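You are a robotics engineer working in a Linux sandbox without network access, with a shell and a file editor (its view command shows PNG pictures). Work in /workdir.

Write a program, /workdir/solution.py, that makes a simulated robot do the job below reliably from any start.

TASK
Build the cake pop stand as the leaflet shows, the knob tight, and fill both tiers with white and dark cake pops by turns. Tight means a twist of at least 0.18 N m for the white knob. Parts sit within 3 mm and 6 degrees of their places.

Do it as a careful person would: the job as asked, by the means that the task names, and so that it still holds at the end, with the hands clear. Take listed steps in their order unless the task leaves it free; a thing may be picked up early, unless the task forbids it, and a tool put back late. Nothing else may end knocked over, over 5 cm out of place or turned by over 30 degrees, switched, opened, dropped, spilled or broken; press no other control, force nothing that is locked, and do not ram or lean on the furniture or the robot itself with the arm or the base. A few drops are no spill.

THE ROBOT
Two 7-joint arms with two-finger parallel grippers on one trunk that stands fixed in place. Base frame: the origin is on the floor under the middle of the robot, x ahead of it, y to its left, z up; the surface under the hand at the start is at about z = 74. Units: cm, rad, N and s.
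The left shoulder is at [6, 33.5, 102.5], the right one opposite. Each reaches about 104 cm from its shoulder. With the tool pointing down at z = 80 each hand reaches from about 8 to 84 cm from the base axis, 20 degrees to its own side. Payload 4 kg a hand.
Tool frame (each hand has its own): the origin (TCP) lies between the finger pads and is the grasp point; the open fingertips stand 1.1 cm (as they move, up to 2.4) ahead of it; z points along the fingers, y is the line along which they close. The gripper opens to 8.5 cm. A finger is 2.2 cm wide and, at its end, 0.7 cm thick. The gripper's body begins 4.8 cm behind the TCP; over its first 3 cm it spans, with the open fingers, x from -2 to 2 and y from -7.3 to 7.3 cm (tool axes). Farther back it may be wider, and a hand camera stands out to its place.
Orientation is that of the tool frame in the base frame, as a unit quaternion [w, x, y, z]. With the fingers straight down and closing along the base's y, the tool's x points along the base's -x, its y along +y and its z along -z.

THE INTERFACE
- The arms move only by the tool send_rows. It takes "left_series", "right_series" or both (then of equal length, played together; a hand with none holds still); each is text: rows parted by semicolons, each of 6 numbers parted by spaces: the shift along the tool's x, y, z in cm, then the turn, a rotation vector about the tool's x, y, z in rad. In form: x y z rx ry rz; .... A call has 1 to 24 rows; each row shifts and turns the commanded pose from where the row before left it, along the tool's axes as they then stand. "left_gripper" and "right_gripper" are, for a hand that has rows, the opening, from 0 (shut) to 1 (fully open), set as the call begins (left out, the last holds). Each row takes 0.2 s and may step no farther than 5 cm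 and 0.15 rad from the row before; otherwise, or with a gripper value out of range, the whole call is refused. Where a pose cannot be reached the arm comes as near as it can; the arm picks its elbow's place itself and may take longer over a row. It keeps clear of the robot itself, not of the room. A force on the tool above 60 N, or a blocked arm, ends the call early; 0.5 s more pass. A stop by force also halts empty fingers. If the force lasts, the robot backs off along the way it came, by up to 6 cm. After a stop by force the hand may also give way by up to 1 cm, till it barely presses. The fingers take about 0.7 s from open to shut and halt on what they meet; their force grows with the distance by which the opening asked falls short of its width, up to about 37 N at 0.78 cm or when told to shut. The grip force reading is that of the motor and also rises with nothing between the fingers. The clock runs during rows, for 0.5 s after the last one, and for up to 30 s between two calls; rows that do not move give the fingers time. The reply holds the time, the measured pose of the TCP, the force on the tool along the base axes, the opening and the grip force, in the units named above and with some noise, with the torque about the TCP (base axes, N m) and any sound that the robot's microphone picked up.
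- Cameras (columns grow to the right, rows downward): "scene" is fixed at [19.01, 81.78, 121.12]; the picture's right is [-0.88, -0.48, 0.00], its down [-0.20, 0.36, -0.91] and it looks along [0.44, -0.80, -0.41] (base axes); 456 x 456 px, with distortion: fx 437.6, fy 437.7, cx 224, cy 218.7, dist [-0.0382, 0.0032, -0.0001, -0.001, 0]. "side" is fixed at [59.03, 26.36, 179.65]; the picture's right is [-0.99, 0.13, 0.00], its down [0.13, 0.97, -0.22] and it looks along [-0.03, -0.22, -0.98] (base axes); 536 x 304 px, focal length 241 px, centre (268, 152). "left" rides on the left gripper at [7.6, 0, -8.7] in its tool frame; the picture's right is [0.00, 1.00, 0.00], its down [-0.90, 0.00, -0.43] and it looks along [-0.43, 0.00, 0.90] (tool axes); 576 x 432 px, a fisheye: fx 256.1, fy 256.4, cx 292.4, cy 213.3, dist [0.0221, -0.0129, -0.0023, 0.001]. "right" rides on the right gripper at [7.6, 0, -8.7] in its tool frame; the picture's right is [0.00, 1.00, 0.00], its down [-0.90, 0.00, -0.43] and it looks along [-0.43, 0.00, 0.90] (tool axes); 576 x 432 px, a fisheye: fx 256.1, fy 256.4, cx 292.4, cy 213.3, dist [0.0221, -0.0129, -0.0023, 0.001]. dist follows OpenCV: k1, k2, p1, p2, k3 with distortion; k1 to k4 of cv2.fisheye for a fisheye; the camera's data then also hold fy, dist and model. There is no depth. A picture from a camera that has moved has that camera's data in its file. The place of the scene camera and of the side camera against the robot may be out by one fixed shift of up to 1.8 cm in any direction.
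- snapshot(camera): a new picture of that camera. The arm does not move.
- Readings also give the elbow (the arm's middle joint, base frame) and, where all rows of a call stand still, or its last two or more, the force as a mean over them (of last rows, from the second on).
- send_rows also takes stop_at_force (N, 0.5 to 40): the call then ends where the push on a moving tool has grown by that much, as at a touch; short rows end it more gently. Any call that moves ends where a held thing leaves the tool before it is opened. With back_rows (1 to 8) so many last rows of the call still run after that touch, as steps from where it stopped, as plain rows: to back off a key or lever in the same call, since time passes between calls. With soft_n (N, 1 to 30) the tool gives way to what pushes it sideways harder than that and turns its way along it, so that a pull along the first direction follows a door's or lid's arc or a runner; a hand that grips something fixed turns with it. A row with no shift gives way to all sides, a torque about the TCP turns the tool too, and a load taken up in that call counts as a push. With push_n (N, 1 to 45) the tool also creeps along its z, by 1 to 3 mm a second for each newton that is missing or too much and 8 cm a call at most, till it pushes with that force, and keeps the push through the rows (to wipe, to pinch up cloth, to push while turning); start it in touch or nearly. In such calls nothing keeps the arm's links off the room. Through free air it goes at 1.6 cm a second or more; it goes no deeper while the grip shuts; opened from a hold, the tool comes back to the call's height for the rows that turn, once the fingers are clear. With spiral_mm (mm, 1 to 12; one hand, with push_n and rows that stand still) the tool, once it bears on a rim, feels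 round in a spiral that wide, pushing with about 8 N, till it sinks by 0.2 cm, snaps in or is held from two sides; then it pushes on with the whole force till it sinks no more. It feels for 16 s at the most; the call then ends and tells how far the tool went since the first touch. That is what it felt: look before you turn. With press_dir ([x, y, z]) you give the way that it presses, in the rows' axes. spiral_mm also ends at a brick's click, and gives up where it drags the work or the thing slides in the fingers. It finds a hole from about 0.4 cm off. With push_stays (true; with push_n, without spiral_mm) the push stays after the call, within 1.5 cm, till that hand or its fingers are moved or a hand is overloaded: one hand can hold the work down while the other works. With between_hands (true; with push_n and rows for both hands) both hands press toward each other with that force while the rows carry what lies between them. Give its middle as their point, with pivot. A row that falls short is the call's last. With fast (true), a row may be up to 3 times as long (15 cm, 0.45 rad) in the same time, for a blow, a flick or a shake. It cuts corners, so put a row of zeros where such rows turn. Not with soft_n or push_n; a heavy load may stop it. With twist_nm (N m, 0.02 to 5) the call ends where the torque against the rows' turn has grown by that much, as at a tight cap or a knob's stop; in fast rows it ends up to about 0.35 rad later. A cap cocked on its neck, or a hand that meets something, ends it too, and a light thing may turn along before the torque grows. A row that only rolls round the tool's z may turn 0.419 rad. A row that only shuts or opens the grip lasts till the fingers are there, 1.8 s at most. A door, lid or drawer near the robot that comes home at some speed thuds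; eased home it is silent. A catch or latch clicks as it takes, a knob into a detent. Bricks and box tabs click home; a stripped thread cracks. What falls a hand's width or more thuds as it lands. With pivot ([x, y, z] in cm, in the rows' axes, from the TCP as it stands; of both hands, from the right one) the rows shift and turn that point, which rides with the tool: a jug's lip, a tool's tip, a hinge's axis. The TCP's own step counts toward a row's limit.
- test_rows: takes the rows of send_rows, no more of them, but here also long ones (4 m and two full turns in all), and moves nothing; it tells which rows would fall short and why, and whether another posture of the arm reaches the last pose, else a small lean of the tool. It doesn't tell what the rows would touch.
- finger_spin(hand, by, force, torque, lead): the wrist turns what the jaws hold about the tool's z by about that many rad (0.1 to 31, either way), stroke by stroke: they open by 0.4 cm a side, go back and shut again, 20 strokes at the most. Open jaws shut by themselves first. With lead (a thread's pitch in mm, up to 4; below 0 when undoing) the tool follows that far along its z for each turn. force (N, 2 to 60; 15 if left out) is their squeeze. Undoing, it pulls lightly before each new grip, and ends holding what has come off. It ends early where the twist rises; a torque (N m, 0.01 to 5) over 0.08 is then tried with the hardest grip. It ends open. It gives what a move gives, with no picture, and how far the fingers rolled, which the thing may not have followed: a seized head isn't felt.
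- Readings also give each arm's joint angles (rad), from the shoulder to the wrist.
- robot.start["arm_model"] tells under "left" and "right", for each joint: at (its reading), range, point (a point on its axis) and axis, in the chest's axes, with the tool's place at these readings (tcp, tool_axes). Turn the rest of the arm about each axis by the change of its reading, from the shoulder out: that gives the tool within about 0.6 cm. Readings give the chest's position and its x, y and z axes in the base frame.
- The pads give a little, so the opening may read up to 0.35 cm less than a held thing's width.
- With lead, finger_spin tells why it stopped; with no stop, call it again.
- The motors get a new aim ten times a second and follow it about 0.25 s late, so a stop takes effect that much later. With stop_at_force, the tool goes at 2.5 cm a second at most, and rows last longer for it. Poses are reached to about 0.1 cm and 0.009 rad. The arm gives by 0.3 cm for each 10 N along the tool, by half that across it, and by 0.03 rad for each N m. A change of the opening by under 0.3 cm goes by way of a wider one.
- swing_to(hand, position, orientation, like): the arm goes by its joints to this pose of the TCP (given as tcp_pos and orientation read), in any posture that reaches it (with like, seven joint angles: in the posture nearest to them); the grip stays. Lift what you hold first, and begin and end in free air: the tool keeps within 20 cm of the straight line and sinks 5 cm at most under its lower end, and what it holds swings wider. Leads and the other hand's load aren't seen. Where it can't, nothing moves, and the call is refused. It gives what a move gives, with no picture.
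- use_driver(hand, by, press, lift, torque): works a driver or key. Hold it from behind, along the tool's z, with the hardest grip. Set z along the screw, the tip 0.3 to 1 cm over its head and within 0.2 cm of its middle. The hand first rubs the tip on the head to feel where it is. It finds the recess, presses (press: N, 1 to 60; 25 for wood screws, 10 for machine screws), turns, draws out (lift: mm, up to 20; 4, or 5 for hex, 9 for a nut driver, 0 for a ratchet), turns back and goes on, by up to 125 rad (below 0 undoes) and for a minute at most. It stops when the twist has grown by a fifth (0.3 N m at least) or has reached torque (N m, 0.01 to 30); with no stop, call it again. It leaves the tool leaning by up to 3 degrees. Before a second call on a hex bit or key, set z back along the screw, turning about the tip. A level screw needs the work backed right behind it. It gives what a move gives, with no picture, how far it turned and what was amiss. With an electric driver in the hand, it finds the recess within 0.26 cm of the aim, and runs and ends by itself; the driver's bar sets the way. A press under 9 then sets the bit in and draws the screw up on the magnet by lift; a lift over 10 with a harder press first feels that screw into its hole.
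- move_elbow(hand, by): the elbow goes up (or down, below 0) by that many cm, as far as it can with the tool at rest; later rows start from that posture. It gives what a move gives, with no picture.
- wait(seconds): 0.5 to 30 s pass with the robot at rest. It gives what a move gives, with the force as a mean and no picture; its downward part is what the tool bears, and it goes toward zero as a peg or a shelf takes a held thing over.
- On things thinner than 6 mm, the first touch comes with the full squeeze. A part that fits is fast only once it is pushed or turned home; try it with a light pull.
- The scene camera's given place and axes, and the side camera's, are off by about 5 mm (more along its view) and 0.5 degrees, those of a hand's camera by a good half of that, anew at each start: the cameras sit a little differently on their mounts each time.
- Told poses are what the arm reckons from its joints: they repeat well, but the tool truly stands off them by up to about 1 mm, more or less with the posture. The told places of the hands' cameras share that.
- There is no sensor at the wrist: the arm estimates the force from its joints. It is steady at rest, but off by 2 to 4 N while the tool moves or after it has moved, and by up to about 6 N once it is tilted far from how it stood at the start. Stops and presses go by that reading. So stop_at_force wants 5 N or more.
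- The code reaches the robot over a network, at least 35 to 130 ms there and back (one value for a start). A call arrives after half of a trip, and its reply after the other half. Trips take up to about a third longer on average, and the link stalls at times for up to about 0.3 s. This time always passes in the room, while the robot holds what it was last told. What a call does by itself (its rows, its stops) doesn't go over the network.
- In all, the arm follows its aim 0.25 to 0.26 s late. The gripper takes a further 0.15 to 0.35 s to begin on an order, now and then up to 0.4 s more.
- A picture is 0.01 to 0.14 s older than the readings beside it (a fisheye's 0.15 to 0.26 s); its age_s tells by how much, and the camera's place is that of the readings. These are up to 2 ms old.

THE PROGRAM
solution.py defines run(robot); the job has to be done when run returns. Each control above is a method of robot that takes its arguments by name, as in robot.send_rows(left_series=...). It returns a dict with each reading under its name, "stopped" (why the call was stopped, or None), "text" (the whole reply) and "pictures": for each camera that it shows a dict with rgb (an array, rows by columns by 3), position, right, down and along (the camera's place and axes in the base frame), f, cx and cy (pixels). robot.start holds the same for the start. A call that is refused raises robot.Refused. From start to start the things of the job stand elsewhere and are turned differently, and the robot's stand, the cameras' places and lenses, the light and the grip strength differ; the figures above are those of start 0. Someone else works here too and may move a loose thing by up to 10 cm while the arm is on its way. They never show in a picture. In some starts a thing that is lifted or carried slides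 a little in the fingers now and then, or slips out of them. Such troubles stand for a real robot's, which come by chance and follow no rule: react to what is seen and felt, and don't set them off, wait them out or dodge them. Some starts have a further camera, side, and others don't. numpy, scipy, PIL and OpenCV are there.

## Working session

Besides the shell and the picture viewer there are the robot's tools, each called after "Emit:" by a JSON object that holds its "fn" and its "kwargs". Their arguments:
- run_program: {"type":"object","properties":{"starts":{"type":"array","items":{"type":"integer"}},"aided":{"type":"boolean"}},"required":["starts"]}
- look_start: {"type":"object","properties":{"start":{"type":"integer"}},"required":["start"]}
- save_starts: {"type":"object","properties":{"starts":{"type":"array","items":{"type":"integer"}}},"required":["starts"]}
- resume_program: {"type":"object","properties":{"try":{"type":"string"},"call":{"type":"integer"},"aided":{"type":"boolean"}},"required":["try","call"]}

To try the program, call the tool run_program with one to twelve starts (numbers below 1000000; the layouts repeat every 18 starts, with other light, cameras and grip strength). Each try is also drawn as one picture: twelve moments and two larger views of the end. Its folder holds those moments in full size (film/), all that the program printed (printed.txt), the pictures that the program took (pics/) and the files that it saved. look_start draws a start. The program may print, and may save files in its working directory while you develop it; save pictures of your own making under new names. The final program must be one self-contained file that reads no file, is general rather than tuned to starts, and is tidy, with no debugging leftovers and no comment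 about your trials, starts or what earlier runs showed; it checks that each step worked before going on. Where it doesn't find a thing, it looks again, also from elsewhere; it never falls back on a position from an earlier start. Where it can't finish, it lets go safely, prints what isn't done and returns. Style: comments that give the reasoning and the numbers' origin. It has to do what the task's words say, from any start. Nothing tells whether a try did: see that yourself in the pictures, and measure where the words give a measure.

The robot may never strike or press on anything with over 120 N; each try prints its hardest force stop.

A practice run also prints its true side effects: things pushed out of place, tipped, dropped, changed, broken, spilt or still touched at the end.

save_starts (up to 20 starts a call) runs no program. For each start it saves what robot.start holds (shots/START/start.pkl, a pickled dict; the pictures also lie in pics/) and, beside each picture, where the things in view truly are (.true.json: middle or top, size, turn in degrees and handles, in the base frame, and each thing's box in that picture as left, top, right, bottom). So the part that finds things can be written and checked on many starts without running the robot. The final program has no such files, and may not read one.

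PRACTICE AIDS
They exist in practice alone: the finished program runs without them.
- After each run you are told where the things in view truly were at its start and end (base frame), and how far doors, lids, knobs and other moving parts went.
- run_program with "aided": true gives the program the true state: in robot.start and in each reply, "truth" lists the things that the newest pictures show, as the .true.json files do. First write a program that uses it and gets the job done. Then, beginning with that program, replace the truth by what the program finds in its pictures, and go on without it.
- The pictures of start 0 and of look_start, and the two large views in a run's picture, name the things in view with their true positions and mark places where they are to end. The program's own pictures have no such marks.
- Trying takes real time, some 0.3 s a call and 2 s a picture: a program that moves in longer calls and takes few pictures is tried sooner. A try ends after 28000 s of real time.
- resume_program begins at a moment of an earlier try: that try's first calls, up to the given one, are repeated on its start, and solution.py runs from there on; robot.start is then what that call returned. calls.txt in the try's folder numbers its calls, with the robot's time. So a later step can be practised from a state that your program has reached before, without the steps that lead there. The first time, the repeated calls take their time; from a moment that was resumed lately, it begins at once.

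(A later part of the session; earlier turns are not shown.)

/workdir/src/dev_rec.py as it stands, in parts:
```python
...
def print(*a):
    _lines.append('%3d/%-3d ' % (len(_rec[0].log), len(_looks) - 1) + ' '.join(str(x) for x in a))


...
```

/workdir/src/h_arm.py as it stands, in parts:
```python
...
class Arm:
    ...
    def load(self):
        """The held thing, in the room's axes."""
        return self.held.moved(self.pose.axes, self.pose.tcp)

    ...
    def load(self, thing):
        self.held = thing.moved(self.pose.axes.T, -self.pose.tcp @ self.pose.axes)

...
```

Emit:
{"fn": "run_program", "kwargs": {"starts": [63,64,66,67,68,69,70,71,72,73,74,75], "aided": true}}

```text
start 63: the program ran to its end; ended at 1930 s after 882 calls; force stops 0; side effects: none; picture: runs/017_start63/film.png
truly, at the start (base frame, cm): round stand foot middle [62.4, 16.1, 80.7], turned -98.0 degrees; white column middle [45.6, 28.4, 76.0], turned 103.0 degrees; upper tier middle [67.4, 44.2, 76.6], turned -90.0 degrees; brass collar middle [75.4, 39.9, 75.0], turned -168.0 degrees; white cake pop middle [66.3, 8.0, 77.3], turned -162.0 degrees; dark cake pop middle [54.7, -17.9, 75.0], turned 35.0 degrees; white cake pop middle [53.1, -7.6, 75.0], turned 117.0 degrees; dark cake pop middle [67.4, 0.9, 80.0], turned -90.0 degrees; white cake pop middle [67.4, -6.0, 80.0], turned -90.0 degrees; dark cake pop middle [67.4, -20.1, 80.0], turned -90.0 degrees; white cake pop middle [67.4, -13.1, 80.0], turned -90.0 degrees; dark cake pop middle [74.3, -9.4, 80.0], turned -90.0 degrees; white cake pop middle [81.3, -16.4, 75.0], turned 12.0 degrees; dark cake pop middle [74.4, -2.5, 80.0], turned -90.0 degrees; white knob middle [73.4, 33.0, 75.9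], turned -90.0 degrees; drying block middle [67.4, -9.5, 75.8], turned -90.0 degrees
truly, at the end (base frame, cm): round stand foot middle [62.5, 16.5, 80.7], turned -100.0 degrees; white column middle [62.5, 16.5, 78.8], turned 119.0 degrees; upper tier middle [62.4, 16.5, 83.0], turned -108.0 degrees; brass collar middle [62.4, 16.6, 85.8], turned -116.0 degrees; white cake pop middle [60.9, 19.8, 86.7], turned -169.0 degrees; dark cake pop middle [55.4, 14.1, 80.3], turned -62.0 degrees; white cake pop middle [56.8, 21.2, 80.3], turned 39.0 degrees; dark cake pop middle [58.8, 14.5, 86.7], turned -31.0 degrees; white cake pop middle [63.8, 13.1, 86.7], turned -135.0 degrees; dark cake pop middle [68.6, 11.5, 80.3], turned -75.0 degrees; white cake pop middle [69.9, 18.9, 80.3], turned -136.0 degrees; dark cake pop middle [65.9, 17.9, 86.7], turned -120.0 degrees; white cake pop middle [61.1, 8.9, 80.3], turned 173.0 degrees; dark cake pop middle [63.8, 24.1, 80.3], turned -131.0 degrees; white knob middle [62.5, 16.5, 87.9], turned -161.0 degrees; churn bridge middle [58.1, -76.5, 79.3], turned -90.0 degrees
220/46  Trouble: the stick does not go into the hole in the tier.
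281/69  Trouble: the stick of the dark cake pop does not show where it should.
344/91  Trouble: the stick of the dark cake pop does not show where it should.
427/116 Trouble: the stick does not go into the hole in the tier.
467/134 Trouble: the stick of the dark cake pop does not show where it should.
542/158 Trouble: the stick of the dark cake pop does not show where it should.
667/193 Trouble: the stick does not go into the hole in the tier.
883/258 The stand is built and filled.

start 64: the program ran to its end; ended at 2095 s after 1017 calls; force stops 0; side effects: none; picture: runs/017_start64/film.png
truly, at the start (base frame, cm): round stand foot middle [60.5, 19.7, 80.7], turned -90.0 degrees; white column middle [53.0, 46.6, 76.4], turned 49.0 degrees; upper tier middle [61.7, 48.9, 76.6], turned -177.0 degrees; brass collar middle [75.2, 49.0, 74.6], turned -103.0 degrees; white cake pop middle [47.2, -1.6, 75.0], turned -142.0 degrees; dark cake pop middle [41.6, -11.6, 75.0], turned 6.0 degrees; white cake pop middle [55.3, -4.5, 80.0], turned -90.0 degrees; dark cake pop middle [62.4, 6.0, 80.0], turned -90.0 degrees; white cake pop middle [62.4, -0.9, 80.0], turned -90.0 degrees; dark cake pop middle [62.3, -15.0, 80.0], turned -90.0 degrees; white cake pop middle [62.4, -8.1, 80.0], turned -90.0 degrees; dark cake pop middle [69.3, -4.4, 80.0], turned -90.0 degrees; white cake pop middle [69.4, -11.5, 80.0], turned -90.0 degrees; dark cake pop middle [72.4, 6.0, 75.0], turned 28.0 degrees; white knob middle [64.9, 38.6, 75.9], turned -90.0 degrees; stand parts tray middle [58.8, 45.5, 74.5], turned -90.0 degrees
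truly, at the end (base frame, cm): round stand foot middle [61.0, 19.9, 80.7], turned -90.0 degrees; white column middle [61.0, 19.9, 78.8], turned -102.0 degrees; upper tier middle [61.0, 19.9, 83.0], turned 179.0 degrees; brass collar middle [61.1, 19.9, 85.8], turned -78.0 degrees; white cake pop middle [61.2, 12.4, 80.3], turned -173.0 degrees; dark cake pop middle [61.1, 27.8, 80.3], turned 8.0 degrees; white cake pop middle [63.8, 16.9, 86.7], turned -150.0 degrees; dark cake pop middle [63.6, 22.8, 86.7], turned 44.0 degrees; white cake pop middle [58.5, 22.4, 86.7], turned -75.0 degrees; dark cake pop middle [58.4, 17.0, 86.7], turned -45.0 degrees; white cake pop middle [54.1, 23.6, 80.3], turned 95.0 degrees; dark cake pop middle [68.0, 16.3, 80.3], turned -15.0 degrees; white cake pop middle [67.6, 24.1, 80.3], turned 165.0 degrees; dark cake pop middle [54.3, 15.8, 80.3], turned -2.0 degrees; white knob middle [61.0, 19.9, 87.9], turned -139.0 degrees; stand parts tray middle [58.8, 45.5, 74.5], turned -90.0 degrees
 38/13  Trouble: the left arm fell short.
 69/25  Trouble: the left arm fell short.
259/59  Trouble: the knob is no longer between the fingers.
425/95  Trouble: the stick does not go into the hole in the tier.
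532/127 Trouble: the stick does not go into the hole in the foot.
596/148 Trouble: the stick does not go into the hole in the foot.
637/167 Trouble: the stick of the white cake pop does not show where it should.
680/185 Trouble: the white cake pop did not stay where it was put.
787/214 Trouble: the stick does not go into the hole in the foot.
849/235 Trouble: the stick does not go into the hole in the foot.

start 66: the program ran to its end; ended at 1404 s after 660 calls; force stops 0; side effects: none; picture: runs/017_start66/film.png
truly, at the start (base frame, cm): round stand foot middle [59.5, 16.5, 80.7], turned -87.0 degrees; white column middle [69.8, 36.6, 76.4], turned -84.0 degrees; upper tier middle [58.8, 46.0, 76.6], turned -163.0 degrees; brass collar middle [68.5, 43.6, 75.0], turned -2.0 degrees; white cake pop middle [51.1, -3.2, 75.0], turned 5.0 degrees; dark cake pop middle [55.3, -16.4, 80.0], turned -90.0 degrees; white cake pop middle [55.3, -9.6, 80.0], turned -90.0 degrees; dark cake pop middle [62.4, 1.0, 80.0], turned -90.0 degrees; white cake pop middle [62.4, -5.9, 80.0], turned -90.0 degrees; dark cake pop middle [62.3, -20.1, 80.0], turned -90.0 degrees; white cake pop middle [62.4, -13.1, 80.0], turned -90.0 degrees; dark cake pop middle [81.3, -11.7, 75.0], turned -108.0 degrees; white cake pop middle [77.7, -22.5, 75.0], turned 180.0 degrees; dark cake pop middle [69.3, -2.5, 80.0], turned -90.0 degrees; white knob middle [75.0, 40.4, 75.5], turned 9.0 degrees; drying block middle [62.4, -9.5, 75.8], turned -90.0 degrees
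truly, at the end (base frame, cm): round stand foot middle [59.9, 17.0, 80.7], turned -87.0 degrees; white column middle [59.9, 16.9, 78.8], turned 114.0 degrees; upper tier middle [59.8, 16.9, 83.0], turned 4.0 degrees; brass collar middle [59.9, 17.0, 85.8], turned 47.0 degrees; white cake pop middle [60.2, 9.5, 80.3], turned 145.0 degrees; dark cake pop middle [57.1, 14.2, 86.7], turned 0.0 degrees; white cake pop middle [62.9, 14.2, 86.7], turned -31.0 degrees; dark cake pop middle [62.2, 19.6, 86.7], turned 45.0 degrees; white cake pop middle [56.9, 19.4, 86.7], turned -105.0 degrees; dark cake pop middle [59.7, 24.7, 80.3], turned -10.0 degrees; white cake pop middle [66.4, 20.9, 80.3], turned -105.0 degrees; dark cake pop middle [53.5, 12.6, 80.3], turned 129.0 degrees; white cake pop middle [53.3, 20.3, 80.3], turned 46.0 degrees; dark cake pop middle [66.9, 13.7, 80.3], turned -90.0 degrees; white knob middle [59.9, 17.0, 87.9], turned -19.0 degrees; stand parts tray middle [62.4, 40.0, 74.5], turned -90.0 degrees
 79/22  Trouble: the upper tier does not go down the rod.
404/93  Trouble: the stick does not go into the hole in the foot.
463/114 Trouble: the fingers closed to 2.5 cm on the white cake pop.
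537/139 Trouble: the stick of the dark cake pop does not show where it should.
661/184 The stand is built and filled.

start 67: the program ran to its end; ended at 1160 s after 514 calls; force stops 0; side effects: none; picture: runs/017_start67/film.png
truly, at the start (base frame, cm): round stand foot middle [62.0, 21.1, 80.7], turned -90.0 degrees; white column middle [44.9, 35.9, 76.0], turned 64.0 degrees; upper tier middle [66.2, 52.3, 76.6], turned -149.0 degrees; brass collar middle [63.4, 40.4, 75.0], turned 88.0 degrees; white cake pop middle [60.5, 2.6, 80.0], turned -90.0 degrees; dark cake pop middle [58.5, -9.5, 77.9], turned -61.0 degrees; white cake pop middle [60.3, -4.5, 80.0], turned -90.0 degrees; dark cake pop middle [67.4, 6.0, 80.0], turned -90.0 degrees; white cake pop middle [67.4, -0.9, 80.0], turned -90.0 degrees; dark cake pop middle [67.3, -15.0, 80.0], turned -90.0 degrees; white cake pop middle [67.4, -8.1, 80.0], turned -90.0 degrees; dark cake pop middle [83.1, -6.3, 75.0], turned 95.0 degrees; white cake pop middle [83.2, -17.4, 75.0], turned 101.0 degrees; dark cake pop middle [74.3, 2.6, 80.0], turned -90.0 degrees; white knob middle [74.6, 40.6, 75.9], turned -164.0 degrees; drying block middle [67.4, -4.5, 75.8], turned -90.0 degrees
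truly, at the end (base frame, cm): round stand foot middle [62.1, 21.3, 80.7], turned -89.0 degrees; white column middle [62.1, 21.2, 78.8], turned -157.0 degrees; upper tier middle [62.0, 21.2, 83.0], turned 97.0 degrees; brass collar middle [62.1, 21.3, 85.8], turned -179.0 degrees; white cake pop middle [65.3, 18.8, 86.7], turned -15.0 degrees; dark cake pop middle [61.8, 28.7, 80.3], turned 168.0 degrees; white cake pop middle [59.1, 23.8, 86.7], turned -31.0 degrees; dark cake pop middle [64.5, 24.5, 86.7], turned 44.0 degrees; white cake pop middle [62.3, 13.4, 80.3], turned 75.0 degrees; dark cake pop middle [69.1, 17.5, 80.3], turned 15.0 degrees; white cake pop middle [68.6, 25.3, 80.3], turned -120.0 degrees; dark cake pop middle [55.7, 17.5, 80.3], turned 142.0 degrees; white cake pop middle [55.3, 24.8, 80.3], turned 37.0 degrees; dark cake pop middle [60.0, 18.1, 86.7], turned -47.0 degrees; white knob middle [62.1, 21.3, 87.9], turned -145.0 degrees; churn bridge middle [58.1, -71.5, 79.3], turned -90.0 degrees
246/52  Trouble: the stick does not go into the hole in the tier.
515/130 The stand is built and filled.

start 68: the program ran to its end; ended at 1207 s after 575 calls; force stops 0; side effects: none; picture: runs/017_start68/film.png
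truly, at the start (base frame, cm): round stand foot middle [54.5, 5.8, 80.7], turned -90.0 degrees; white column middle [54.4, 25.3, 76.4], turned 81.0 degrees; upper tier middle [65.7, 36.2, 76.6], turned -14.0 degrees; brass collar middle [62.4, 25.1, 75.0], turned -84.0 degrees; white cake pop middle [47.2, -11.2, 75.0], turned -157.0 degrees; dark cake pop middle [43.3, -31.9, 75.0], turned -118.0 degrees; white cake pop middle [46.3, -19.5, 75.0], turned 7.0 degrees; dark cake pop middle [62.4, -9.0, 80.0], turned -90.0 degrees; white cake pop middle [62.4, -15.9, 80.0], turned -90.0 degrees; dark cake pop middle [62.4, -30.1, 80.0], turned -90.0 degrees; white cake pop middle [62.4, -23.1, 80.0], turned -90.0 degrees; dark cake pop middle [69.3, -19.4, 80.0], turned -90.0 degrees; white cake pop middle [69.4, -26.5, 80.0], turned -90.0 degrees; dark cake pop middle [73.1, -14.8, 75.0], turned 171.0 degrees; white knob middle [68.3, 25.7, 75.9], turned -84.0 degrees; drying block middle [62.4, -19.5, 75.8], turned -90.0 degrees
truly, at the end (base frame, cm): round stand foot middle [54.8, 6.1, 80.7], turned -89.0 degrees; white column middle [54.8, 6.0, 78.8], turned -143.0 degrees; upper tier middle [54.7, 6.1, 83.0], turned 1.0 degrees; brass collar middle [54.8, 6.1, 85.8], turned -84.0 degrees; white cake pop middle [47.2, -11.2, 75.0], turned -157.0 degrees; dark cake pop middle [43.3, -31.9, 75.0], turned -118.0 degrees; white cake pop middle [46.3, -19.5, 75.0], turned 7.0 degrees; dark cake pop middle [62.4, -9.0, 80.0], turned -90.0 degrees; white cake pop middle [62.4, -15.9, 80.0], turned -90.0 degrees; dark cake pop middle [62.4, -30.1, 80.0], turned -90.0 degrees; white cake pop middle [62.4, -23.1, 80.0], turned -90.0 degrees; dark cake pop middle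 [69.3, -19.4, 80.0], turned -90.0 degrees; white cake pop middle [69.4, -26.5, 80.0], turned -90.0 degrees; dark cake pop middle [73.1, -14.8, 75.0], turned 171.0 degrees; white knob middle [42.0, 48.0, 75.5], turned -159.0 degrees; stand parts tray middle [61.7, 32.1, 74.5], turned -84.0 degrees
396/146 Trouble: the right hand has no room to hold the foot.
441/162 Trouble: the right hand has no room to hold the foot.
468/174 Trouble: the right hand has no room to hold the foot.
495/186 Trouble: the right hand has no room to hold the foot.
541/202 Trouble: the right hand has no room to hold the foot.
568/214 Trouble: the right hand has no room to hold the foot.
576/216 Not done: the white knob, a dark cake pop in the tier, a white cake pop in the tier, a dark cake pop in the tier, a white cake pop in the tier, a dark cake pop in the foot, a white cake pop in the foot, a dark cake pop in the foot, a white cake pop in the foot, a dark cake pop in the foot, a white cake pop in the foot.

start 69: the program ran to its end; ended at 1246 s after 557 calls; force stops 0; side effects: none; picture: runs/017_start69/film.png
truly, at the start (base frame, cm): round stand foot middle [54.9, 1.3, 80.7], turned -92.0 degrees; white column middle [48.4, 28.6, 76.0], turned -68.0 degrees; upper tier middle [60.0, 30.2, 76.6], turned -88.0 degrees; brass collar middle [40.4, 16.8, 74.6], turned 107.0 degrees; white cake pop middle [55.5, -17.4, 80.0], turned -90.0 degrees; dark cake pop middle [52.1, -36.2, 75.0], turned 11.0 degrees; white cake pop middle [46.7, -23.1, 75.0], turned 111.0 degrees; dark cake pop middle [62.4, -14.0, 80.0], turned -90.0 degrees; white cake pop middle [62.4, -20.9, 80.0], turned -90.0 degrees; dark cake pop middle [62.3, -35.0, 80.0], turned -90.0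 degrees; white cake pop middle [62.4, -28.1, 80.0], turned -90.0 degrees; dark cake pop middle [69.3, -24.4, 80.0], turned -90.0 degrees; white cake pop middle [69.4, -31.4, 80.0], turned -90.0 degrees; dark cake pop middle [72.3, -14.2, 75.0], turned 17.0 degrees; white knob middle [67.8, 18.3, 75.9], turned -99.0 degrees; drying block middle [62.4, -24.5, 75.8], turned -90.0 degrees
truly, at the end (base frame, cm): round stand foot middle [55.0, 1.3, 80.7], turned -92.0 degrees; white column middle [54.9, 1.3, 78.8], turned -115.0 degrees; upper tier middle [55.0, 1.3, 83.0], turned -91.0 degrees; brass collar middle [54.9, 1.3, 85.8], turned 61.0 degrees; white cake pop middle [57.3, -1.2, 86.7], turned 30.0 degrees; dark cake pop middle [61.8, -2.8, 80.3], turned -173.0 degrees; white cake pop middle [48.5, 5.1, 80.3], turned 52.0 degrees; dark cake pop middle [55.5, 8.9, 80.3], turned 73.0 degrees; white cake pop middle [52.6, 4.2, 86.7], turned 106.0 degrees; dark cake pop middle [57.9, 4.2, 86.7], turned -135.0 degrees; white cake pop middle [62.0, 4.7, 80.3], turned -135.0 degrees; dark cake pop middle [52.5, -1.2, 86.7], turned -15.0 degrees; white cake pop middle [54.6, -6.1, 80.3], turned -75.0 degrees; dark cake pop middle [48.1, -2.1, 80.3], turned -66.0 degrees; white knob middle [55.0, 1.3, 87.9], turned -144.0 degrees; stand parts tray middle [60.1, 26.0, 74.5], turned -88.0 degrees
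 38/13  Trouble: the left arm fell short.
291/71  Trouble: the stick of the dark cake pop does not show where it should.
558/156 The stand is built and filled.

start 70: the program ran to its end; ended at 1542 s after 677 calls; force stops 0; side effects: none; picture: runs/017_start70/film.png
truly, at the start (base frame, cm): round stand foot middle [56.7, 6.0, 80.7], turned -91.0 degrees; white column middle [50.3, 21.7, 76.0], turned 171.0 degrees; upper tier middle [58.7, 35.8, 76.6], turned 87.0 degrees; brass collar middle [41.1, 31.3, 74.6], turned 113.0 degrees; white cake pop middle [50.5, -11.5, 75.0], turned 12.0 degrees; dark cake pop middle [50.3, -34.8, 75.0], turned 55.0 degrees; white cake pop middle [46.8, -22.8, 75.0], turned 13.0 degrees; dark cake pop middle [62.4, -9.0, 80.0], turned -90.0 degrees; white cake pop middle [62.4, -15.9, 80.0], turned -90.0 degrees; dark cake pop middle [62.3, -30.0, 80.0], turned -90.0 degrees; white cake pop middle [62.4, -23.1, 80.0], turned -90.0 degrees; dark cake pop middle [69.3, -19.4, 80.0], turned -90.0 degrees; white cake pop middle [77.8, -21.2, 75.0], turned -141.0 degrees; dark cake pop middle [71.3, -6.7, 75.0], turned -11.0 degrees; white knob middle [67.7, 24.9, 75.9], turned 29.0 degrees; drying block middle [62.4, -19.5, 75.8], turned -90.0 degrees
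truly, at the end (base frame, cm): round stand foot middle [56.8, 6.0, 80.7], turned -91.0 degrees; white column middle [56.8, 6.0, 78.8], turned 156.0 degrees; upper tier middle [56.8, 6.1, 83.0], turned 88.0 degrees; brass collar middle [56.8, 6.0, 85.8], turned -79.0 degrees; white cake pop middle [50.4, 10.0, 80.3], turned 68.0 degrees; dark cake pop middle [57.1, 13.7, 80.3], turned 84.0 degrees; white cake pop middle [63.3, 9.6, 80.3], turned 23.0 degrees; dark cake pop middle [54.1, 3.8, 86.7], turned 30.0 degrees; white cake pop middle [59.3, 3.3, 86.7], turned 134.0 degrees; dark cake pop middle [59.8, 8.9, 86.7], turned 44.0 degrees; white cake pop middle [54.5, 8.8, 86.7], turned -61.0 degrees; dark cake pop middle [63.6, 2.3, 80.3], turned -90.0 degrees; white cake pop middle [56.9, -1.7, 80.3], turned -139.0 degrees; dark cake pop middle [49.9, 2.4, 80.3], turned -125.0 degrees; white knob middle [56.8, 6.0, 87.9], turned -78.0 degrees; stand parts tray middle [62.4, 30.0, 74.5], turned -90.0 degrees
 38/13  Trouble: the left arm fell short.
121/37  Trouble: the brass collar has left the left hand.
271/61  The knob takes a twist of 0.30 N m.
452/104 Trouble: the foot is not where it was.
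495/123 Trouble: the stick of the dark cake pop does not show where it should.
678/180 The stand is built and filled.

start 71: the program ran to its end; ended at 1050 s after 472 calls; force stops 0; side effects: none; picture: runs/017_start71/film.png
truly, at the start (base frame, cm): round stand foot middle [61.7, 16.5, 80.7], turned -88.0 degrees; white column middle [86.5, 40.1, 76.0], turned 108.0 degrees; upper tier middle [71.1, 41.2, 76.6], turned -3.0 degrees; brass collar middle [59.7, 45.2, 75.0], turned -175.0 degrees; white cake pop middle [60.5, -2.4, 80.0], turned -90.0 degrees; dark cake pop middle [45.7, -12.7, 75.0], turned -11.0 degrees; white cake pop middle [53.1, -8.1, 75.0], turned 171.0 degrees; dark cake pop middle [67.4, 1.0, 80.0], turned -90.0 degrees; white cake pop middle [67.4, -5.9, 80.0], turned -90.0 degrees; dark cake pop middle [67.3, -20.0, 80.0], turned -90.0 degrees; white cake pop middle [67.4, -13.1, 80.0], turned -90.0 degrees; dark cake pop middle [74.3, -9.4, 80.0], turned -90.0 degrees; white cake pop middle [81.4, -16.7, 75.0], turned 2.0 degrees; dark cake pop middle [74.9, 4.1, 75.0], turned 98.0 degrees; white knob middle [73.4, 33.0, 75.9], turned -90.0 degrees; drying block middle [67.4, -9.5, 75.8], turned -90.0 degrees
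truly, at the end (base frame, cm): round stand foot middle [61.9, 16.5, 80.7], turned -87.0 degrees; white column middle [61.9, 16.4, 78.8], turned 50.0 degrees; upper tier middle [61.9, 16.5, 83.0], turned -81.0 degrees; brass collar middle [61.9, 16.5, 85.8], turned -100.0 degrees; white cake pop middle [65.2, 14.1, 86.7], turned -149.0 degrees; dark cake pop middle [61.6, 23.9, 80.3], turned 9.0 degrees; white cake pop middle [62.3, 8.6, 80.3], turned 141.0 degrees; dark cake pop middle [64.4, 19.8, 86.7], turned 16.0 degrees; white cake pop middle [59.1, 18.6, 86.7], turned -89.0 degrees; dark cake pop middle [59.9, 13.6, 86.7], turned 31.0 degrees; white cake pop middle [68.5, 20.5, 80.3], turned -134.0 degrees; dark cake pop middle [69.0, 12.9, 80.3], turned -29.0 degrees; white cake pop middle [54.9, 20.2, 80.3], turned 98.0 degrees; dark cake pop middle [55.4, 12.2, 80.3], turned 54.0 degrees; white knob middle [61.9, 16.5, 87.9], turned -69.0 degrees; churn bridge middle [58.1, -76.5, 79.3], turned -90.0 degrees
198/35  The knob takes a twist of 0.14 N m.
473/105 The stand is built and filled.

start 72: the program ran to its end; ended at 1390 s after 646 calls; force stops 0; side effects: pp pop1 is still touched; picture: runs/017_start72/film.png
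truly, at the start (base frame, cm): round stand foot middle [58.6, 5.0, 80.7], turned -91.0 degrees; white column middle [56.4, 23.0, 76.4], turned -90.0 degrees; upper tier middle [62.4, 34.2, 76.6], turned -90.0 degrees; brass collar middle [65.6, 45.7, 74.6], turned -89.0 degrees; white cake pop middle [44.7, -20.4, 75.0], turned 180.0 degrees; dark cake pop middle [50.9, -24.6, 75.0], turned -15.0 degrees; white cake pop middle [55.3, -19.6, 80.0], turned -90.0 degrees; dark cake pop middle [62.4, -9.0, 80.0], turned -90.0 degrees; white cake pop middle [62.4, -15.9, 80.0], turned -90.0 degrees; dark cake pop middle [62.3, -30.1, 80.0], turned -90.0 degrees; white cake pop middle [62.4, -23.1, 80.0], turned -90.0 degrees; dark cake pop middle [69.3, -19.4, 80.0], turned -90.0 degrees; white cake pop middle [83.1, -18.4, 75.0], turned -18.0 degrees; dark cake pop middle [69.3, -12.4, 80.0], turned -90.0 degrees; white knob middle [68.4, 23.0, 75.9], turned -90.0 degrees; drying block middle [62.4, -19.5, 75.8], turned -90.0 degrees
truly, at the end (base frame, cm): round stand foot middle [59.0, 5.3, 80.7], turned -91.0 degrees; white column middle [59.0, 5.3, 78.8], turned -47.0 degrees; upper tier middle [58.9, 5.3, 83.0], turned -90.0 degrees; brass collar middle [59.0, 5.4, 85.8], turned 14.0 degrees; white cake pop middle [52.6, 9.1, 80.3], turned 65.0 degrees; dark cake pop middle [42.4, -51.1, 100.6], turned -84.0 degrees; white cake pop middle [56.2, 8.1, 86.7], turned 45.0 degrees; dark cake pop middle [61.9, 8.2, 86.7], turned 0.0 degrees; white cake pop middle [65.6, 9.3, 80.3], turned -156.0 degrees; dark cake pop middle [56.0, 2.8, 86.7], turned 135.0 degrees; white cake pop middle [58.8, -2.6, 80.3], turned 90.0 degrees; dark cake pop middle [58.9, 13.0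, 80.3], turned -180.0 degrees; white cake pop middle [61.6, 2.6, 86.7], turned -174.0 degrees; dark cake pop middle [65.5, 1.6, 80.3], turned -60.0 degrees; white knob middle [59.0, 5.3, 87.9], turned -96.0 degrees; stand parts tray middle [62.4, 30.0, 74.5], turned -90.0 degrees
o into the hole in the foot.
453/106 Trouble: the stick does not go into the hole in the foot.
619/150 Trouble: the right arm fell short.
621/150 Trouble: the right arm fell short.
623/150 Trouble: the right arm fell short.
625/150 Trouble: the right arm fell short.
627/150 Trouble: the right arm fell short.
629/150 Trouble: the right arm fell short.
631/150 Trouble: the right arm fell short.
633/150 Trouble: the right arm fell short.
635/150 Trouble: the right arm fell short.
637/150 Trouble: the right arm fell short.
639/150 Trouble: the right arm fell short.
641/150 Trouble: the right arm fell short.
643/150 Trouble: the right arm fell short.
647/150 Not done: a dark cake pop in the foot.

start 73: the program ran to its end; ended at 1116 s after 496 calls; force stops 0; side effects: none; picture: runs/017_start73/film.png
truly, at the start (base frame, cm): round stand foot middle [63.5, 10.8, 80.7], turned -92.0 degrees; white column middle [54.7, 33.2, 76.0], turned 39.0 degrees; upper tier middle [71.9, 36.8, 76.6], turned -180.0 degrees; brass collar middle [61.3, 41.7, 75.0], turned -118.0 degrees; white cake pop middle [60.5, -7.4, 80.0], turned -90.0 degrees; dark cake pop middle [60.3, -21.4, 80.0], turned -90.0 degrees; white cake pop middle [47.0, -5.8, 75.0], turned -7.0 degrees; dark cake pop middle [67.4, -4.1, 80.0], turned -90.0 degrees; white cake pop middle [67.4, -10.9, 80.0], turned -90.0 degrees; dark cake pop middle [67.3, -25.0, 80.0], turned -90.0 degrees; white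 cake pop middle [67.4, -18.1, 80.0], turned -90.0 degrees; dark cake pop middle [85.1, -15.4, 75.0], turned 82.0 degrees; white cake pop middle [87.7, -22.1, 75.0], turned 95.0 degrees; dark cake pop middle [74.3, -7.4, 80.0], turned -90.0 degrees; white knob middle [75.2, 28.2, 75.9], turned -90.0 degrees; drying block middle [67.4, -14.5, 75.8], turned -90.0 degrees
truly, at the end (base frame, cm): round stand foot middle [63.8, 10.9, 80.7], turned -92.0 degrees; white column middle [63.7, 10.9, 78.8], turned -174.0 degrees; upper tier middle [63.8, 10.9, 83.0], turned -94.0 degrees; brass collar middle [63.8, 10.9, 85.8], turned -90.0 degrees; white cake pop middle [66.4, 7.8, 86.7], turned -135.0 degrees; dark cake pop middle [60.9, 8.3, 86.7], turned -150.0 degrees; white cake pop middle [61.4, 13.5, 86.7], turned -101.0 degrees; dark cake pop middle [66.8, 13.5, 86.7], turned -15.0 degrees; white cake pop middle [70.7, 14.2, 80.3], turned -135.0 degrees; dark cake pop middle [64.0, 18.3, 80.3], turned -105.0 degrees; white cake pop middle [63.3, 3.5, 80.3], turned 75.0 degrees; dark cake pop middle [56.8, 7.6, 80.3], turned 162.0 degrees; white cake pop middle [57.6, 15.1, 80.3], turned 98.0 degrees; dark cake pop middle [70.4, 7.0, 80.3], turned -75.0 degrees; white knob middle [63.8, 10.9, 87.9], turned -167.0 degrees
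192/35  The knob takes a twist of 0.31 N m.
497/111 The stand is built and filled.

start 74: the program ran to its end; ended at 1756 s after 832 calls; force stops 0; side effects: none; picture: runs/017_start74/film.png
truly, at the start (base frame, cm): round stand foot middle [64.1, 10.4, 80.7], turned -81.0 degrees; white column middle [69.2, 28.5, 76.4], turned -108.0 degrees; upper tier middle [66.3, 40.9, 76.6], turned -2.0 degrees; brass collar middle [54.7, 27.6, 74.6], turned 8.0 degrees; white cake pop middle [61.5, 2.2, 77.6], turned 155.0 degrees; dark cake pop middle [53.1, -31.3, 75.0], turned -157.0 degrees; white cake pop middle [58.4, -17.1, 77.9], turned 8.0 degrees; dark cake pop middle [67.4, -4.0, 80.0], turned -90.0 degrees; white cake pop middle [67.4, -10.9, 80.0], turned -90.0 degrees; dark cake pop middle [67.3, -25.0, 80.0], turned -90.0 degrees; white cake pop middle [67.4, -18.1, 80.0], turned -90.0 degrees; dark cake pop middle [81.4, -13.8, 75.0], turned 45.0 degrees; white cake pop middle [74.4, -21.5, 80.0], turned -90.0 degrees; dark cake pop middle [74.3, -7.4, 80.0], turned -90.0 degrees; white knob middle [74.5, 28.0, 75.9], turned -90.0 degrees; stand parts tray middle [68.5, 35.0, 74.5], turned -90.0 degrees
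truly, at the end (base frame, cm): round stand foot middle [63.8, 10.5, 80.7], turned -81.0 degrees; white column middle [63.8, 10.6, 78.8], turned -144.0 degrees; upper tier middle [63.8, 10.6, 83.0], turned 11.0 degrees; brass collar middle [63.8, 10.6, 85.8], turned 76.0 degrees; white cake pop middle [69.7, 15.1, 80.3], turned 151.0 degrees; dark cake pop middle [62.5, 17.9, 80.3], turned -11.0 degrees; white cake pop middle [64.7, 2.9, 80.3], turned 97.0 degrees; dark cake pop middle [65.8, 13.7, 86.7], turned -166.0 degrees; white cake pop middle [67.1, 8.7, 86.7], turned -16.0 degrees; dark cake pop middle [61.9, 7.6, 86.7], turned 14.0 degrees; white cake pop middle [56.8, 13.1, 80.3], turned -8.0 degrees; dark cake pop middle [58.0, 5.8, 80.3], turned 106.0 degrees; white cake pop middle [60.9, 12.7, 86.7], turned -104.0 degrees; dark cake pop middle [71.0, 8.0, 80.3], turned -75.0 degrees; white knob middle [63.8, 10.5, 87.9], turned -129.0 degrees; stand parts tray middle [68.5, 35.0, 74.5], turned -90.0 degrees
219/39  The knob takes a twist of 0.45 N m.
242/43  Trouble: the stick of the white cake pop does not show where it should.
387/83  Trouble: the stick does not go into the hole in the tier.
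489/114 Trouble: the stick does not go into the hole in the foot.
550/135 Trouble: the stick does not go into the hole in the foot.
611/156 Trouble: the stick does not go into the hole in the foot.
833/220 The stand is built and filled.

start 75: the program ran to its end; ended at 1290 s after 573 calls; force stops 0; side effects: none; picture: runs/017_start75/film.png
truly, at the start (base frame, cm): round stand foot middle [58.8, -5.8, 80.7], turned -92.0 degrees; white column middle [49.8, 11.1, 76.0], turned -118.0 degrees; upper tier middle [59.7, 23.0, 76.6], turned 118.0 degrees; brass collar middle [70.4, 29.7, 75.0], turned -130.0 degrees; white cake pop middle [48.6, -23.4, 75.0], turned 153.0 degrees; dark cake pop middle [40.3, -32.2, 75.0], turned 10.0 degrees; white cake pop middle [46.9, -31.1, 75.0], turned -72.0 degrees; dark cake pop middle [62.4, -19.0, 80.0], turned -90.0 degrees; white cake pop middle [62.5, -25.9, 80.0], turned -90.0 degrees; dark cake pop middle [62.3, -40.0, 80.0], turned -90.0 degrees; white cake pop middle [62.4, -33.1, 80.0], turned -90.0 degrees; dark cake pop middle [69.3, -29.4, 80.0], turned -90.0 degrees; white cake pop middle [69.4, -36.5, 80.0], turned -90.0 degrees; dark cake pop middle [69.3, -22.4, 80.0], turned -90.0 degrees; white knob middle [68.4, 13.0, 75.9], turned -90.0 degrees; drying block middle [62.4, -29.5, 75.8], turned -90.0 degrees
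truly, at the end (base frame, cm): round stand foot middle [58.6, -5.8, 80.7], turned -93.0 degrees; white column middle [58.6, -5.8, 78.8], turned -140.0 degrees; upper tier middle [58.7, -5.8, 83.0], turned 83.0 degrees; brass collar middle [58.5, -5.8, 85.8], turned -103.0 degrees; white cake pop middle [52.3, -1.8, 80.3], turned 7.0 degrees; dark cake pop middle [51.7, -9.0, 80.3], turned 174.0 degrees; white cake pop middle [58.1, -13.2, 80.3], turned 172.0 degrees; dark cake pop middle [61.8, -3.2, 86.7], turned -150.0 degrees; white cake pop middle [65.8, -2.3, 80.3], turned -137.0 degrees; dark cake pop middle [65.3, -10.0, 80.3], turned -75.0 degrees; white cake pop middle [56.6, -2.7, 86.7], turned -15.0 degrees; dark cake pop middle [55.6, -8.2, 86.7], turned 94.0 degrees; white cake pop middle [61.0, -9.1, 86.7], turned 90.0 degrees; dark cake pop middle [59.0, 1.9, 80.3], turned -75.0 degrees; white knob middle [58.6, -5.8, 87.9], turned -106.0 degrees; drying block middle [62.4, -29.5, 75.8], turned -90.0 degrees
 38/13  Trouble: the left arm fell short.
289/69  Trouble: the stick does not go into the hole in the tier.
340/90  Trouble: the dark cake pop is not where it was.
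574/158 The stand is built and filled.
```

```bash
cd /workdir && ls runs/017_start63 && cat runs/017_start71/printed.txt | cut -c1-300 | tail -8; for s in 63 64 66 67 69 70 71 72 73 74 75; do echo "== $s"; egrep "twists|spin|pulled|knob takes" runs/017_start$s/dev.txt | cut -c1-150; done
```

```text
calls.txt
dev.txt
film
film.png
log.pkl
looks.pkl
pics
printed.txt
solution.py
198/35  The knob takes a twist of 0.14 N m.
473/105 The stand is built and filled.
== 63
143/36     pulled 0.42 rose 0.00 [-1.6  0.2 -2.5]
155/39     spin None 14.4 2.25
156/39     spin None 26.4 1.744
157/39     spin the twist at the wrist rose to the torque asked for 37.7 -0.944
174/39     twists [0.03 0.31 0.16 0.35 0.25]
== 64
189/56     pulled 0.37 rose -0.01 [-0.3 -1.4 -4.1]
201/59     spin None 14.4 2.225
202/59     spin None 26.4 1.742
203/59     spin the twist at the wrist rose to the torque asked for 37.7 -0.017
223/59     twists [ 0.16  0.25  0.23  0.26  0.17 -0.03  0.09 -0.09]
305/73     spin the twist at the wrist rose to the torque asked for 37.7 0.094
321/73     twists [0.13 0.07 0.39 0.42]
== 66
162/46     pulled 0.40 rose 0.00 [-2.5  0.1 -5.7]
174/49     spin None 14.4 2.196
175/49     spin None 26.4 1.717
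176/49     spin the twist at the wrist rose to the torque asked for 37.8 0.209
190/49     twists [0.49 0.13]
== 67
129/32     pulled 0.43 rose 0.00 [ 2.  -2.  -4.4]
141/35     spin None 14.4 2.304
142/35     spin None 26.4 1.801
143/35     spin the twist at the wrist rose to the torque asked for 37.7 0.251
161/35     twists [0.09 0.18 0.21 0.07 0.32 0.41]
== 69
157/44     pulled 0.41 rose 0.01 [ 0.9 -1.9 -7.6]
169/47     spin None 14.4 2.187
170/47     spin None 26.4 1.682
171/47     spin the twist at the wrist rose to the torque asked for 37.9 -0.675
187/47     twists [ 0.21 -0.04  0.37  0.28]
== 70
199/58     pulled 0.37 rose 0.01 [-1.  -2.1 -8.2]
211/61     spin None 14.4 2.248
212/61     spin None 26.4 1.772
213/61     spin None 38.4 1.285
214/61     spin the twist at the wrist rose to the torque asked for 40.4 0.333
234/61     twists [ 0.14  0.16  0.17  0.22 -0.    0.1   0.23  0.14]
271/61     twists [0.33 0.03 0.1  0.38 0.23]
271/61  The knob takes a twist of 0.30 N m.
== 71
124/32     pulled 0.37 rose 0.02 [-1.6 -0.5 -8.3]
136/35     spin None 14.4 2.243
137/35     spin None 26.4 1.745
138/35     spin it turns too hard, or the strokes slip, at about 0.28 N m 37.7 0.78
158/35     twists [0.02 0.17 0.13 0.07 0.03 0.15 0.23 0.08]
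198/35     twists [ 0.2   0.31  0.2   0.26  0.19 -0.05  0.03  0.03]
198/35  The knob takes a twist of 0.14 N m.
== 72
124/32     pulled 0.36 rose 0.00 [-2.7  0.9 -5.1]
136/35     spin None 14.4 2.306
137/35     spin None 26.4 1.819
138/35     spin the twist at the wrist rose to the torque asked for 37.8 0.176
158/35     twists [0.28 0.11 0.3  0.17 0.17 0.11 0.22 0.26]
198/35     twists [ 0.23  0.24  0.35 -0.01  0.01  0.11  0.21  0.18]
198/35  The knob takes a twist of 0.16 N m.
== 73
124/32     pulled 0.39 rose 0.01 [-1.   1.4 -7.8]
136/35     spin None 14.4 2.26
137/35     spin None 26.4 1.726
138/35     spin the twist at the wrist rose to the torque asked for 37.7 -0.077
158/35     twists [0.15 0.16 0.15 0.24 0.27 0.26 0.32 0.24]
192/35     twists [0.39 0.23]
192/35  The knob takes a twist of 0.31 N m.
== 74
145/36     pulled 0.37 rose 0.01 [-1.2  0.6 -8.4]
157/39     spin None 14.4 2.208
158/39     spin None 26.4 1.705
159/39     spin the twist at the wrist rose to the torque asked for 37.7 0.145
179/39     twists [0.21 0.09 0.14 0.11 0.18 0.3  0.25 0.29]
219/39     twists [0.11 0.16 0.04 0.27 0.16 0.07 0.46 0.45]
219/39  The knob takes a twist of 0.45 N m.
== 75
158/44     pulled 0.40 rose 0.01 [ 1.4 -1.3 -4.6]
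170/47     spin None 14.4 2.26
171/47     spin None 26.4 1.744
172/47     spin the twist at the wrist rose to the torque asked for 37.8 0.059
186/47     twists [0.45 0.24]
```

```bash
cd /workdir && cat t_yaw.py t_log.py t_k.py | head -60; python3 - <<'E'
import pickle
log=pickle.load(open('/workdir/runs/017_start71/log.pkl','rb'))
for i in (120,124,138,158,198,204):
    r=log[i][2]; print(i,log[i][0],[t for t in r.get('truth',[]) if 'knob' in t['name']])
print(log[138][2]['text'][:700])
E
```

```text
import pickle,sys
for run in sys.argv[1:]:
    L=pickle.load(open(f'runs/{run}/log.pkl','rb')); last=None; out=[]; cur={}
    for i,l in enumerate(L):
        r=l[2]
        if not isinstance(r,dict): continue
        for t in r.get('truth') or []:
            for k in('upper tier','foot'):
                if k in t['name']: cur[k]=(int(t['yaw']),t['centre'][2] if k!='foot' else '%.1f,%.1f'%tuple(t['centre'][:2]))
        s=(cur.get('foot'),cur.get('upper tier'))
        if s!=last and None not in s: out.append('%d f%d@%s t%d@%.1f'%(i,*s[0],*s[1])); last=s
    print(run,' | '.join(out[:26]))
import pickle,sys,numpy as np
np.set_printoptions(precision=2,suppress=True,linewidth=200)
run,a,b=sys.argv[1],int(sys.argv[2]),int(sys.argv[3]); L=pickle.load(open(f'runs/{run}/log.pkl','rb'))
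for i in range(a,min(b+1,len(L))):
    n,k,r=L[i]
    if isinstance(r,str): print(i,n,'REFUSED',r[:150]); continue
    if n=='snapshot': print(i,'snap'); continue
    h=k.get('hand') or ('left' if 'left_series' in k else 'right'); rows=k.get(h+'_series','').count(';')+1
    o={x:(np.round(v,2) if not isinstance(v,(str,bool)) else v) for x,v in k.items() if 'series' not in x and x not in('hand','orientation','like','press_dir','pivot')}
    print(i,'%.0f'%r['t'],n[:4],h[0],rows,' '.join(f'{x[:6]}={v}' for x,v in o.items()),np.array(r[h+'_tcp_pos']),'F',np.array(r[h+'_wrist_force']),'M',np.array(r[h+'_moment']),'w%.2f'%r[h+'_grip_width'],(np.array(r[h+'_joint angles']) if 'j' in sys.argv else ''),(r['stopped'] or '')[:70])
from dev import *
import os
for run in sorted(os.listdir('runs')):
    if run>'010': break
    try: S=shots(run)
    except Exception as e: print(run,'x'); continue
    for i,(sd,p,r,t) in enumerate(S):
        if sd in('left','right') and t:
            for k in named(t,'knob'):
                d=norm(np.array(k['centre'])-p['position'])
                if d<22: print(run,i,sd,'%.1f'%d,k['centre'],k['size'],r[sd+'_grip_width'])
120 send_rows [{'name': 'white knob', 'centre': [62.0, 16.5, 89.4], 'size': [2.9, 2.9, 3.0], 'yaw': -58.0, 'tilt': 0, 'foot_top_z': [87.9, 90.9]}]
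124 send_rows [{'name': 'white knob', 'centre': [62.1, 16.6, 88.6], 'size': [2.9, 2.9, 3.0], 'yaw': 168.0, 'tilt': 0, 'foot_top_z': [87.1, 90.1]}]
138 send_rows [{'name': 'white knob', 'centre': [62.1, 16.6, 87.9], 'size': [2.9, 2.9, 3.0], 'yaw': -66.0, 'tilt': 0, 'foot_top_z': [86.4, 89.4]}]
158 send_rows [{'name': 'white knob', 'centre': [62.1, 16.6, 87.9], 'size': [2.9, 2.9, 3.0], 'yaw': -68.0, 'tilt': 0, 'foot_top_z': [86.4, 89.4]}]
198 send_rows [{'name': 'white knob', 'centre': [62.2, 16.6, 87.9], 'size': [2.9, 2.9, 3.0], 'yaw': -70.0, 'tilt': 0, 'foot_top_z': [86.4, 89.4]}]
204 send_rows [{'name': 'white knob', 'centre': [62.0, 16.5, 87.9], 'size': [2.9, 2.9, 3.0], 'yaw': -70.0, 'tilt': 0, 'foot_top_z': [86.4, 89.4]}]
t: 430.4
left_tcp_pos: [62.07, 16.57, 89.96]
left_orientation: [-0.01, 0.827, -0.562, 0.007]
left_wrist_force: [-0.9, -0.5, -0.4]
left_mean force: [-0.82, -0.46, -0.39]
left_moment: [-0.08, -0.06, 0.1]
left_grip_width: 4.73
left_grasp_force: 0.0
left_joint angles: [0.175, 0.773, -0.23, 1.208, 0.19, 1.162, 0.78]
left_elbow: [34.9, 28.5, 132.71]
right_tcp_pos: [52.86, 16.44, 79.25]
right_orientation: [0.397, 0.0, 0.918, 0.021]
right_wrist_force: [-2.6, -4.0, 24.8]
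right_mean force: [-2.31, -4.1, 24.68]
right_still pressing with: 25
right_moment: [-0.17, -0.35, 0.06]
right_grip_width: 0.0
right_grasp_force: 10.5
right_joint angles: [0.939, 1.019, -0.286, 1.497, 1.553, 0.885, 0.866]
right_elbow:
```

```bash
cd /workdir && cat > t_knob.py <<'E'
"""True knob angle from engagement, after each call of the tightening."""
import pickle,sys,numpy as np
for run in sys.argv[1:]:
    L=pickle.load(open(f'runs/{run}/log.pkl','rb')); cur={}; y0=None; out=[]; last=None; grip=0
    for i,(n,k,r) in enumerate(L):
        if not isinstance(r,dict): continue
        if y0 is None and 'pivot' in k and 'knob' in cur: y0=cur['knob']-cur['foot']; i0=i
        for t in r.get('truth') or []:
            for key in('knob','foot'):
                if key in t['name']: cur[key]=t['yaw']
        if y0 is not None:
            h=k.get('hand') or ('left' if 'left_series' in k else 'right')
            if r.get(h+'_grip_width',0)>2 and k.get(h+'_gripper')==0: grip=max(grip,r[h+'_grasp_force'])
            a=(y0-(cur['knob']-cur['foot'])+180)%360-180
            if n=='finger_spin' and r['stopped']: out.append('S')
            if 'S' in out and a!=last: out.append('%d:%d'%(i,2160+a)); last=a
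    print(run[-2:],'grip %.0f'%grip,' '.join(out[:24]))
E
python3 t_knob.py $(cd runs; ls -d 017*)
```

```text
63 grip 28 S 156:2175 171:2176 177:2177 604:2176 749:2177
64 grip 28 S 202:2173 217:2175 218:2177 219:2178 226:2180 S
66 grip 28 S 175:2175 188:2176
67 grip 25 S 142:2171 155:2172 159:2173 164:2172 204:2173 237:2172 286:2173
68 grip 0 
69 grip 22 S 170:2173
70 grip 22 S 213:2172 229:2173 237:2174 249:2175 268:2176
71 grip 21 S 137:2168 151:2169 156:2170 161:2171 169:2170 177:2171 192:2172
72 grip 26 S 137:2170 150:2171 151:2172 152:2174 156:2175 161:2176 165:2177 169:2178 173:2179 195:2180
73 grip 28 S 137:2173 150:2174 151:2176 153:2177 157:2178 169:2179 173:2170 177:2172 191:2174 296:2175 316:2174 361:2175
74 grip 26 S 158:2172 176:2173 182:2174 186:2175 194:2176 198:2177 218:2178
75 grip 24 S 171:2171 184:2173
```

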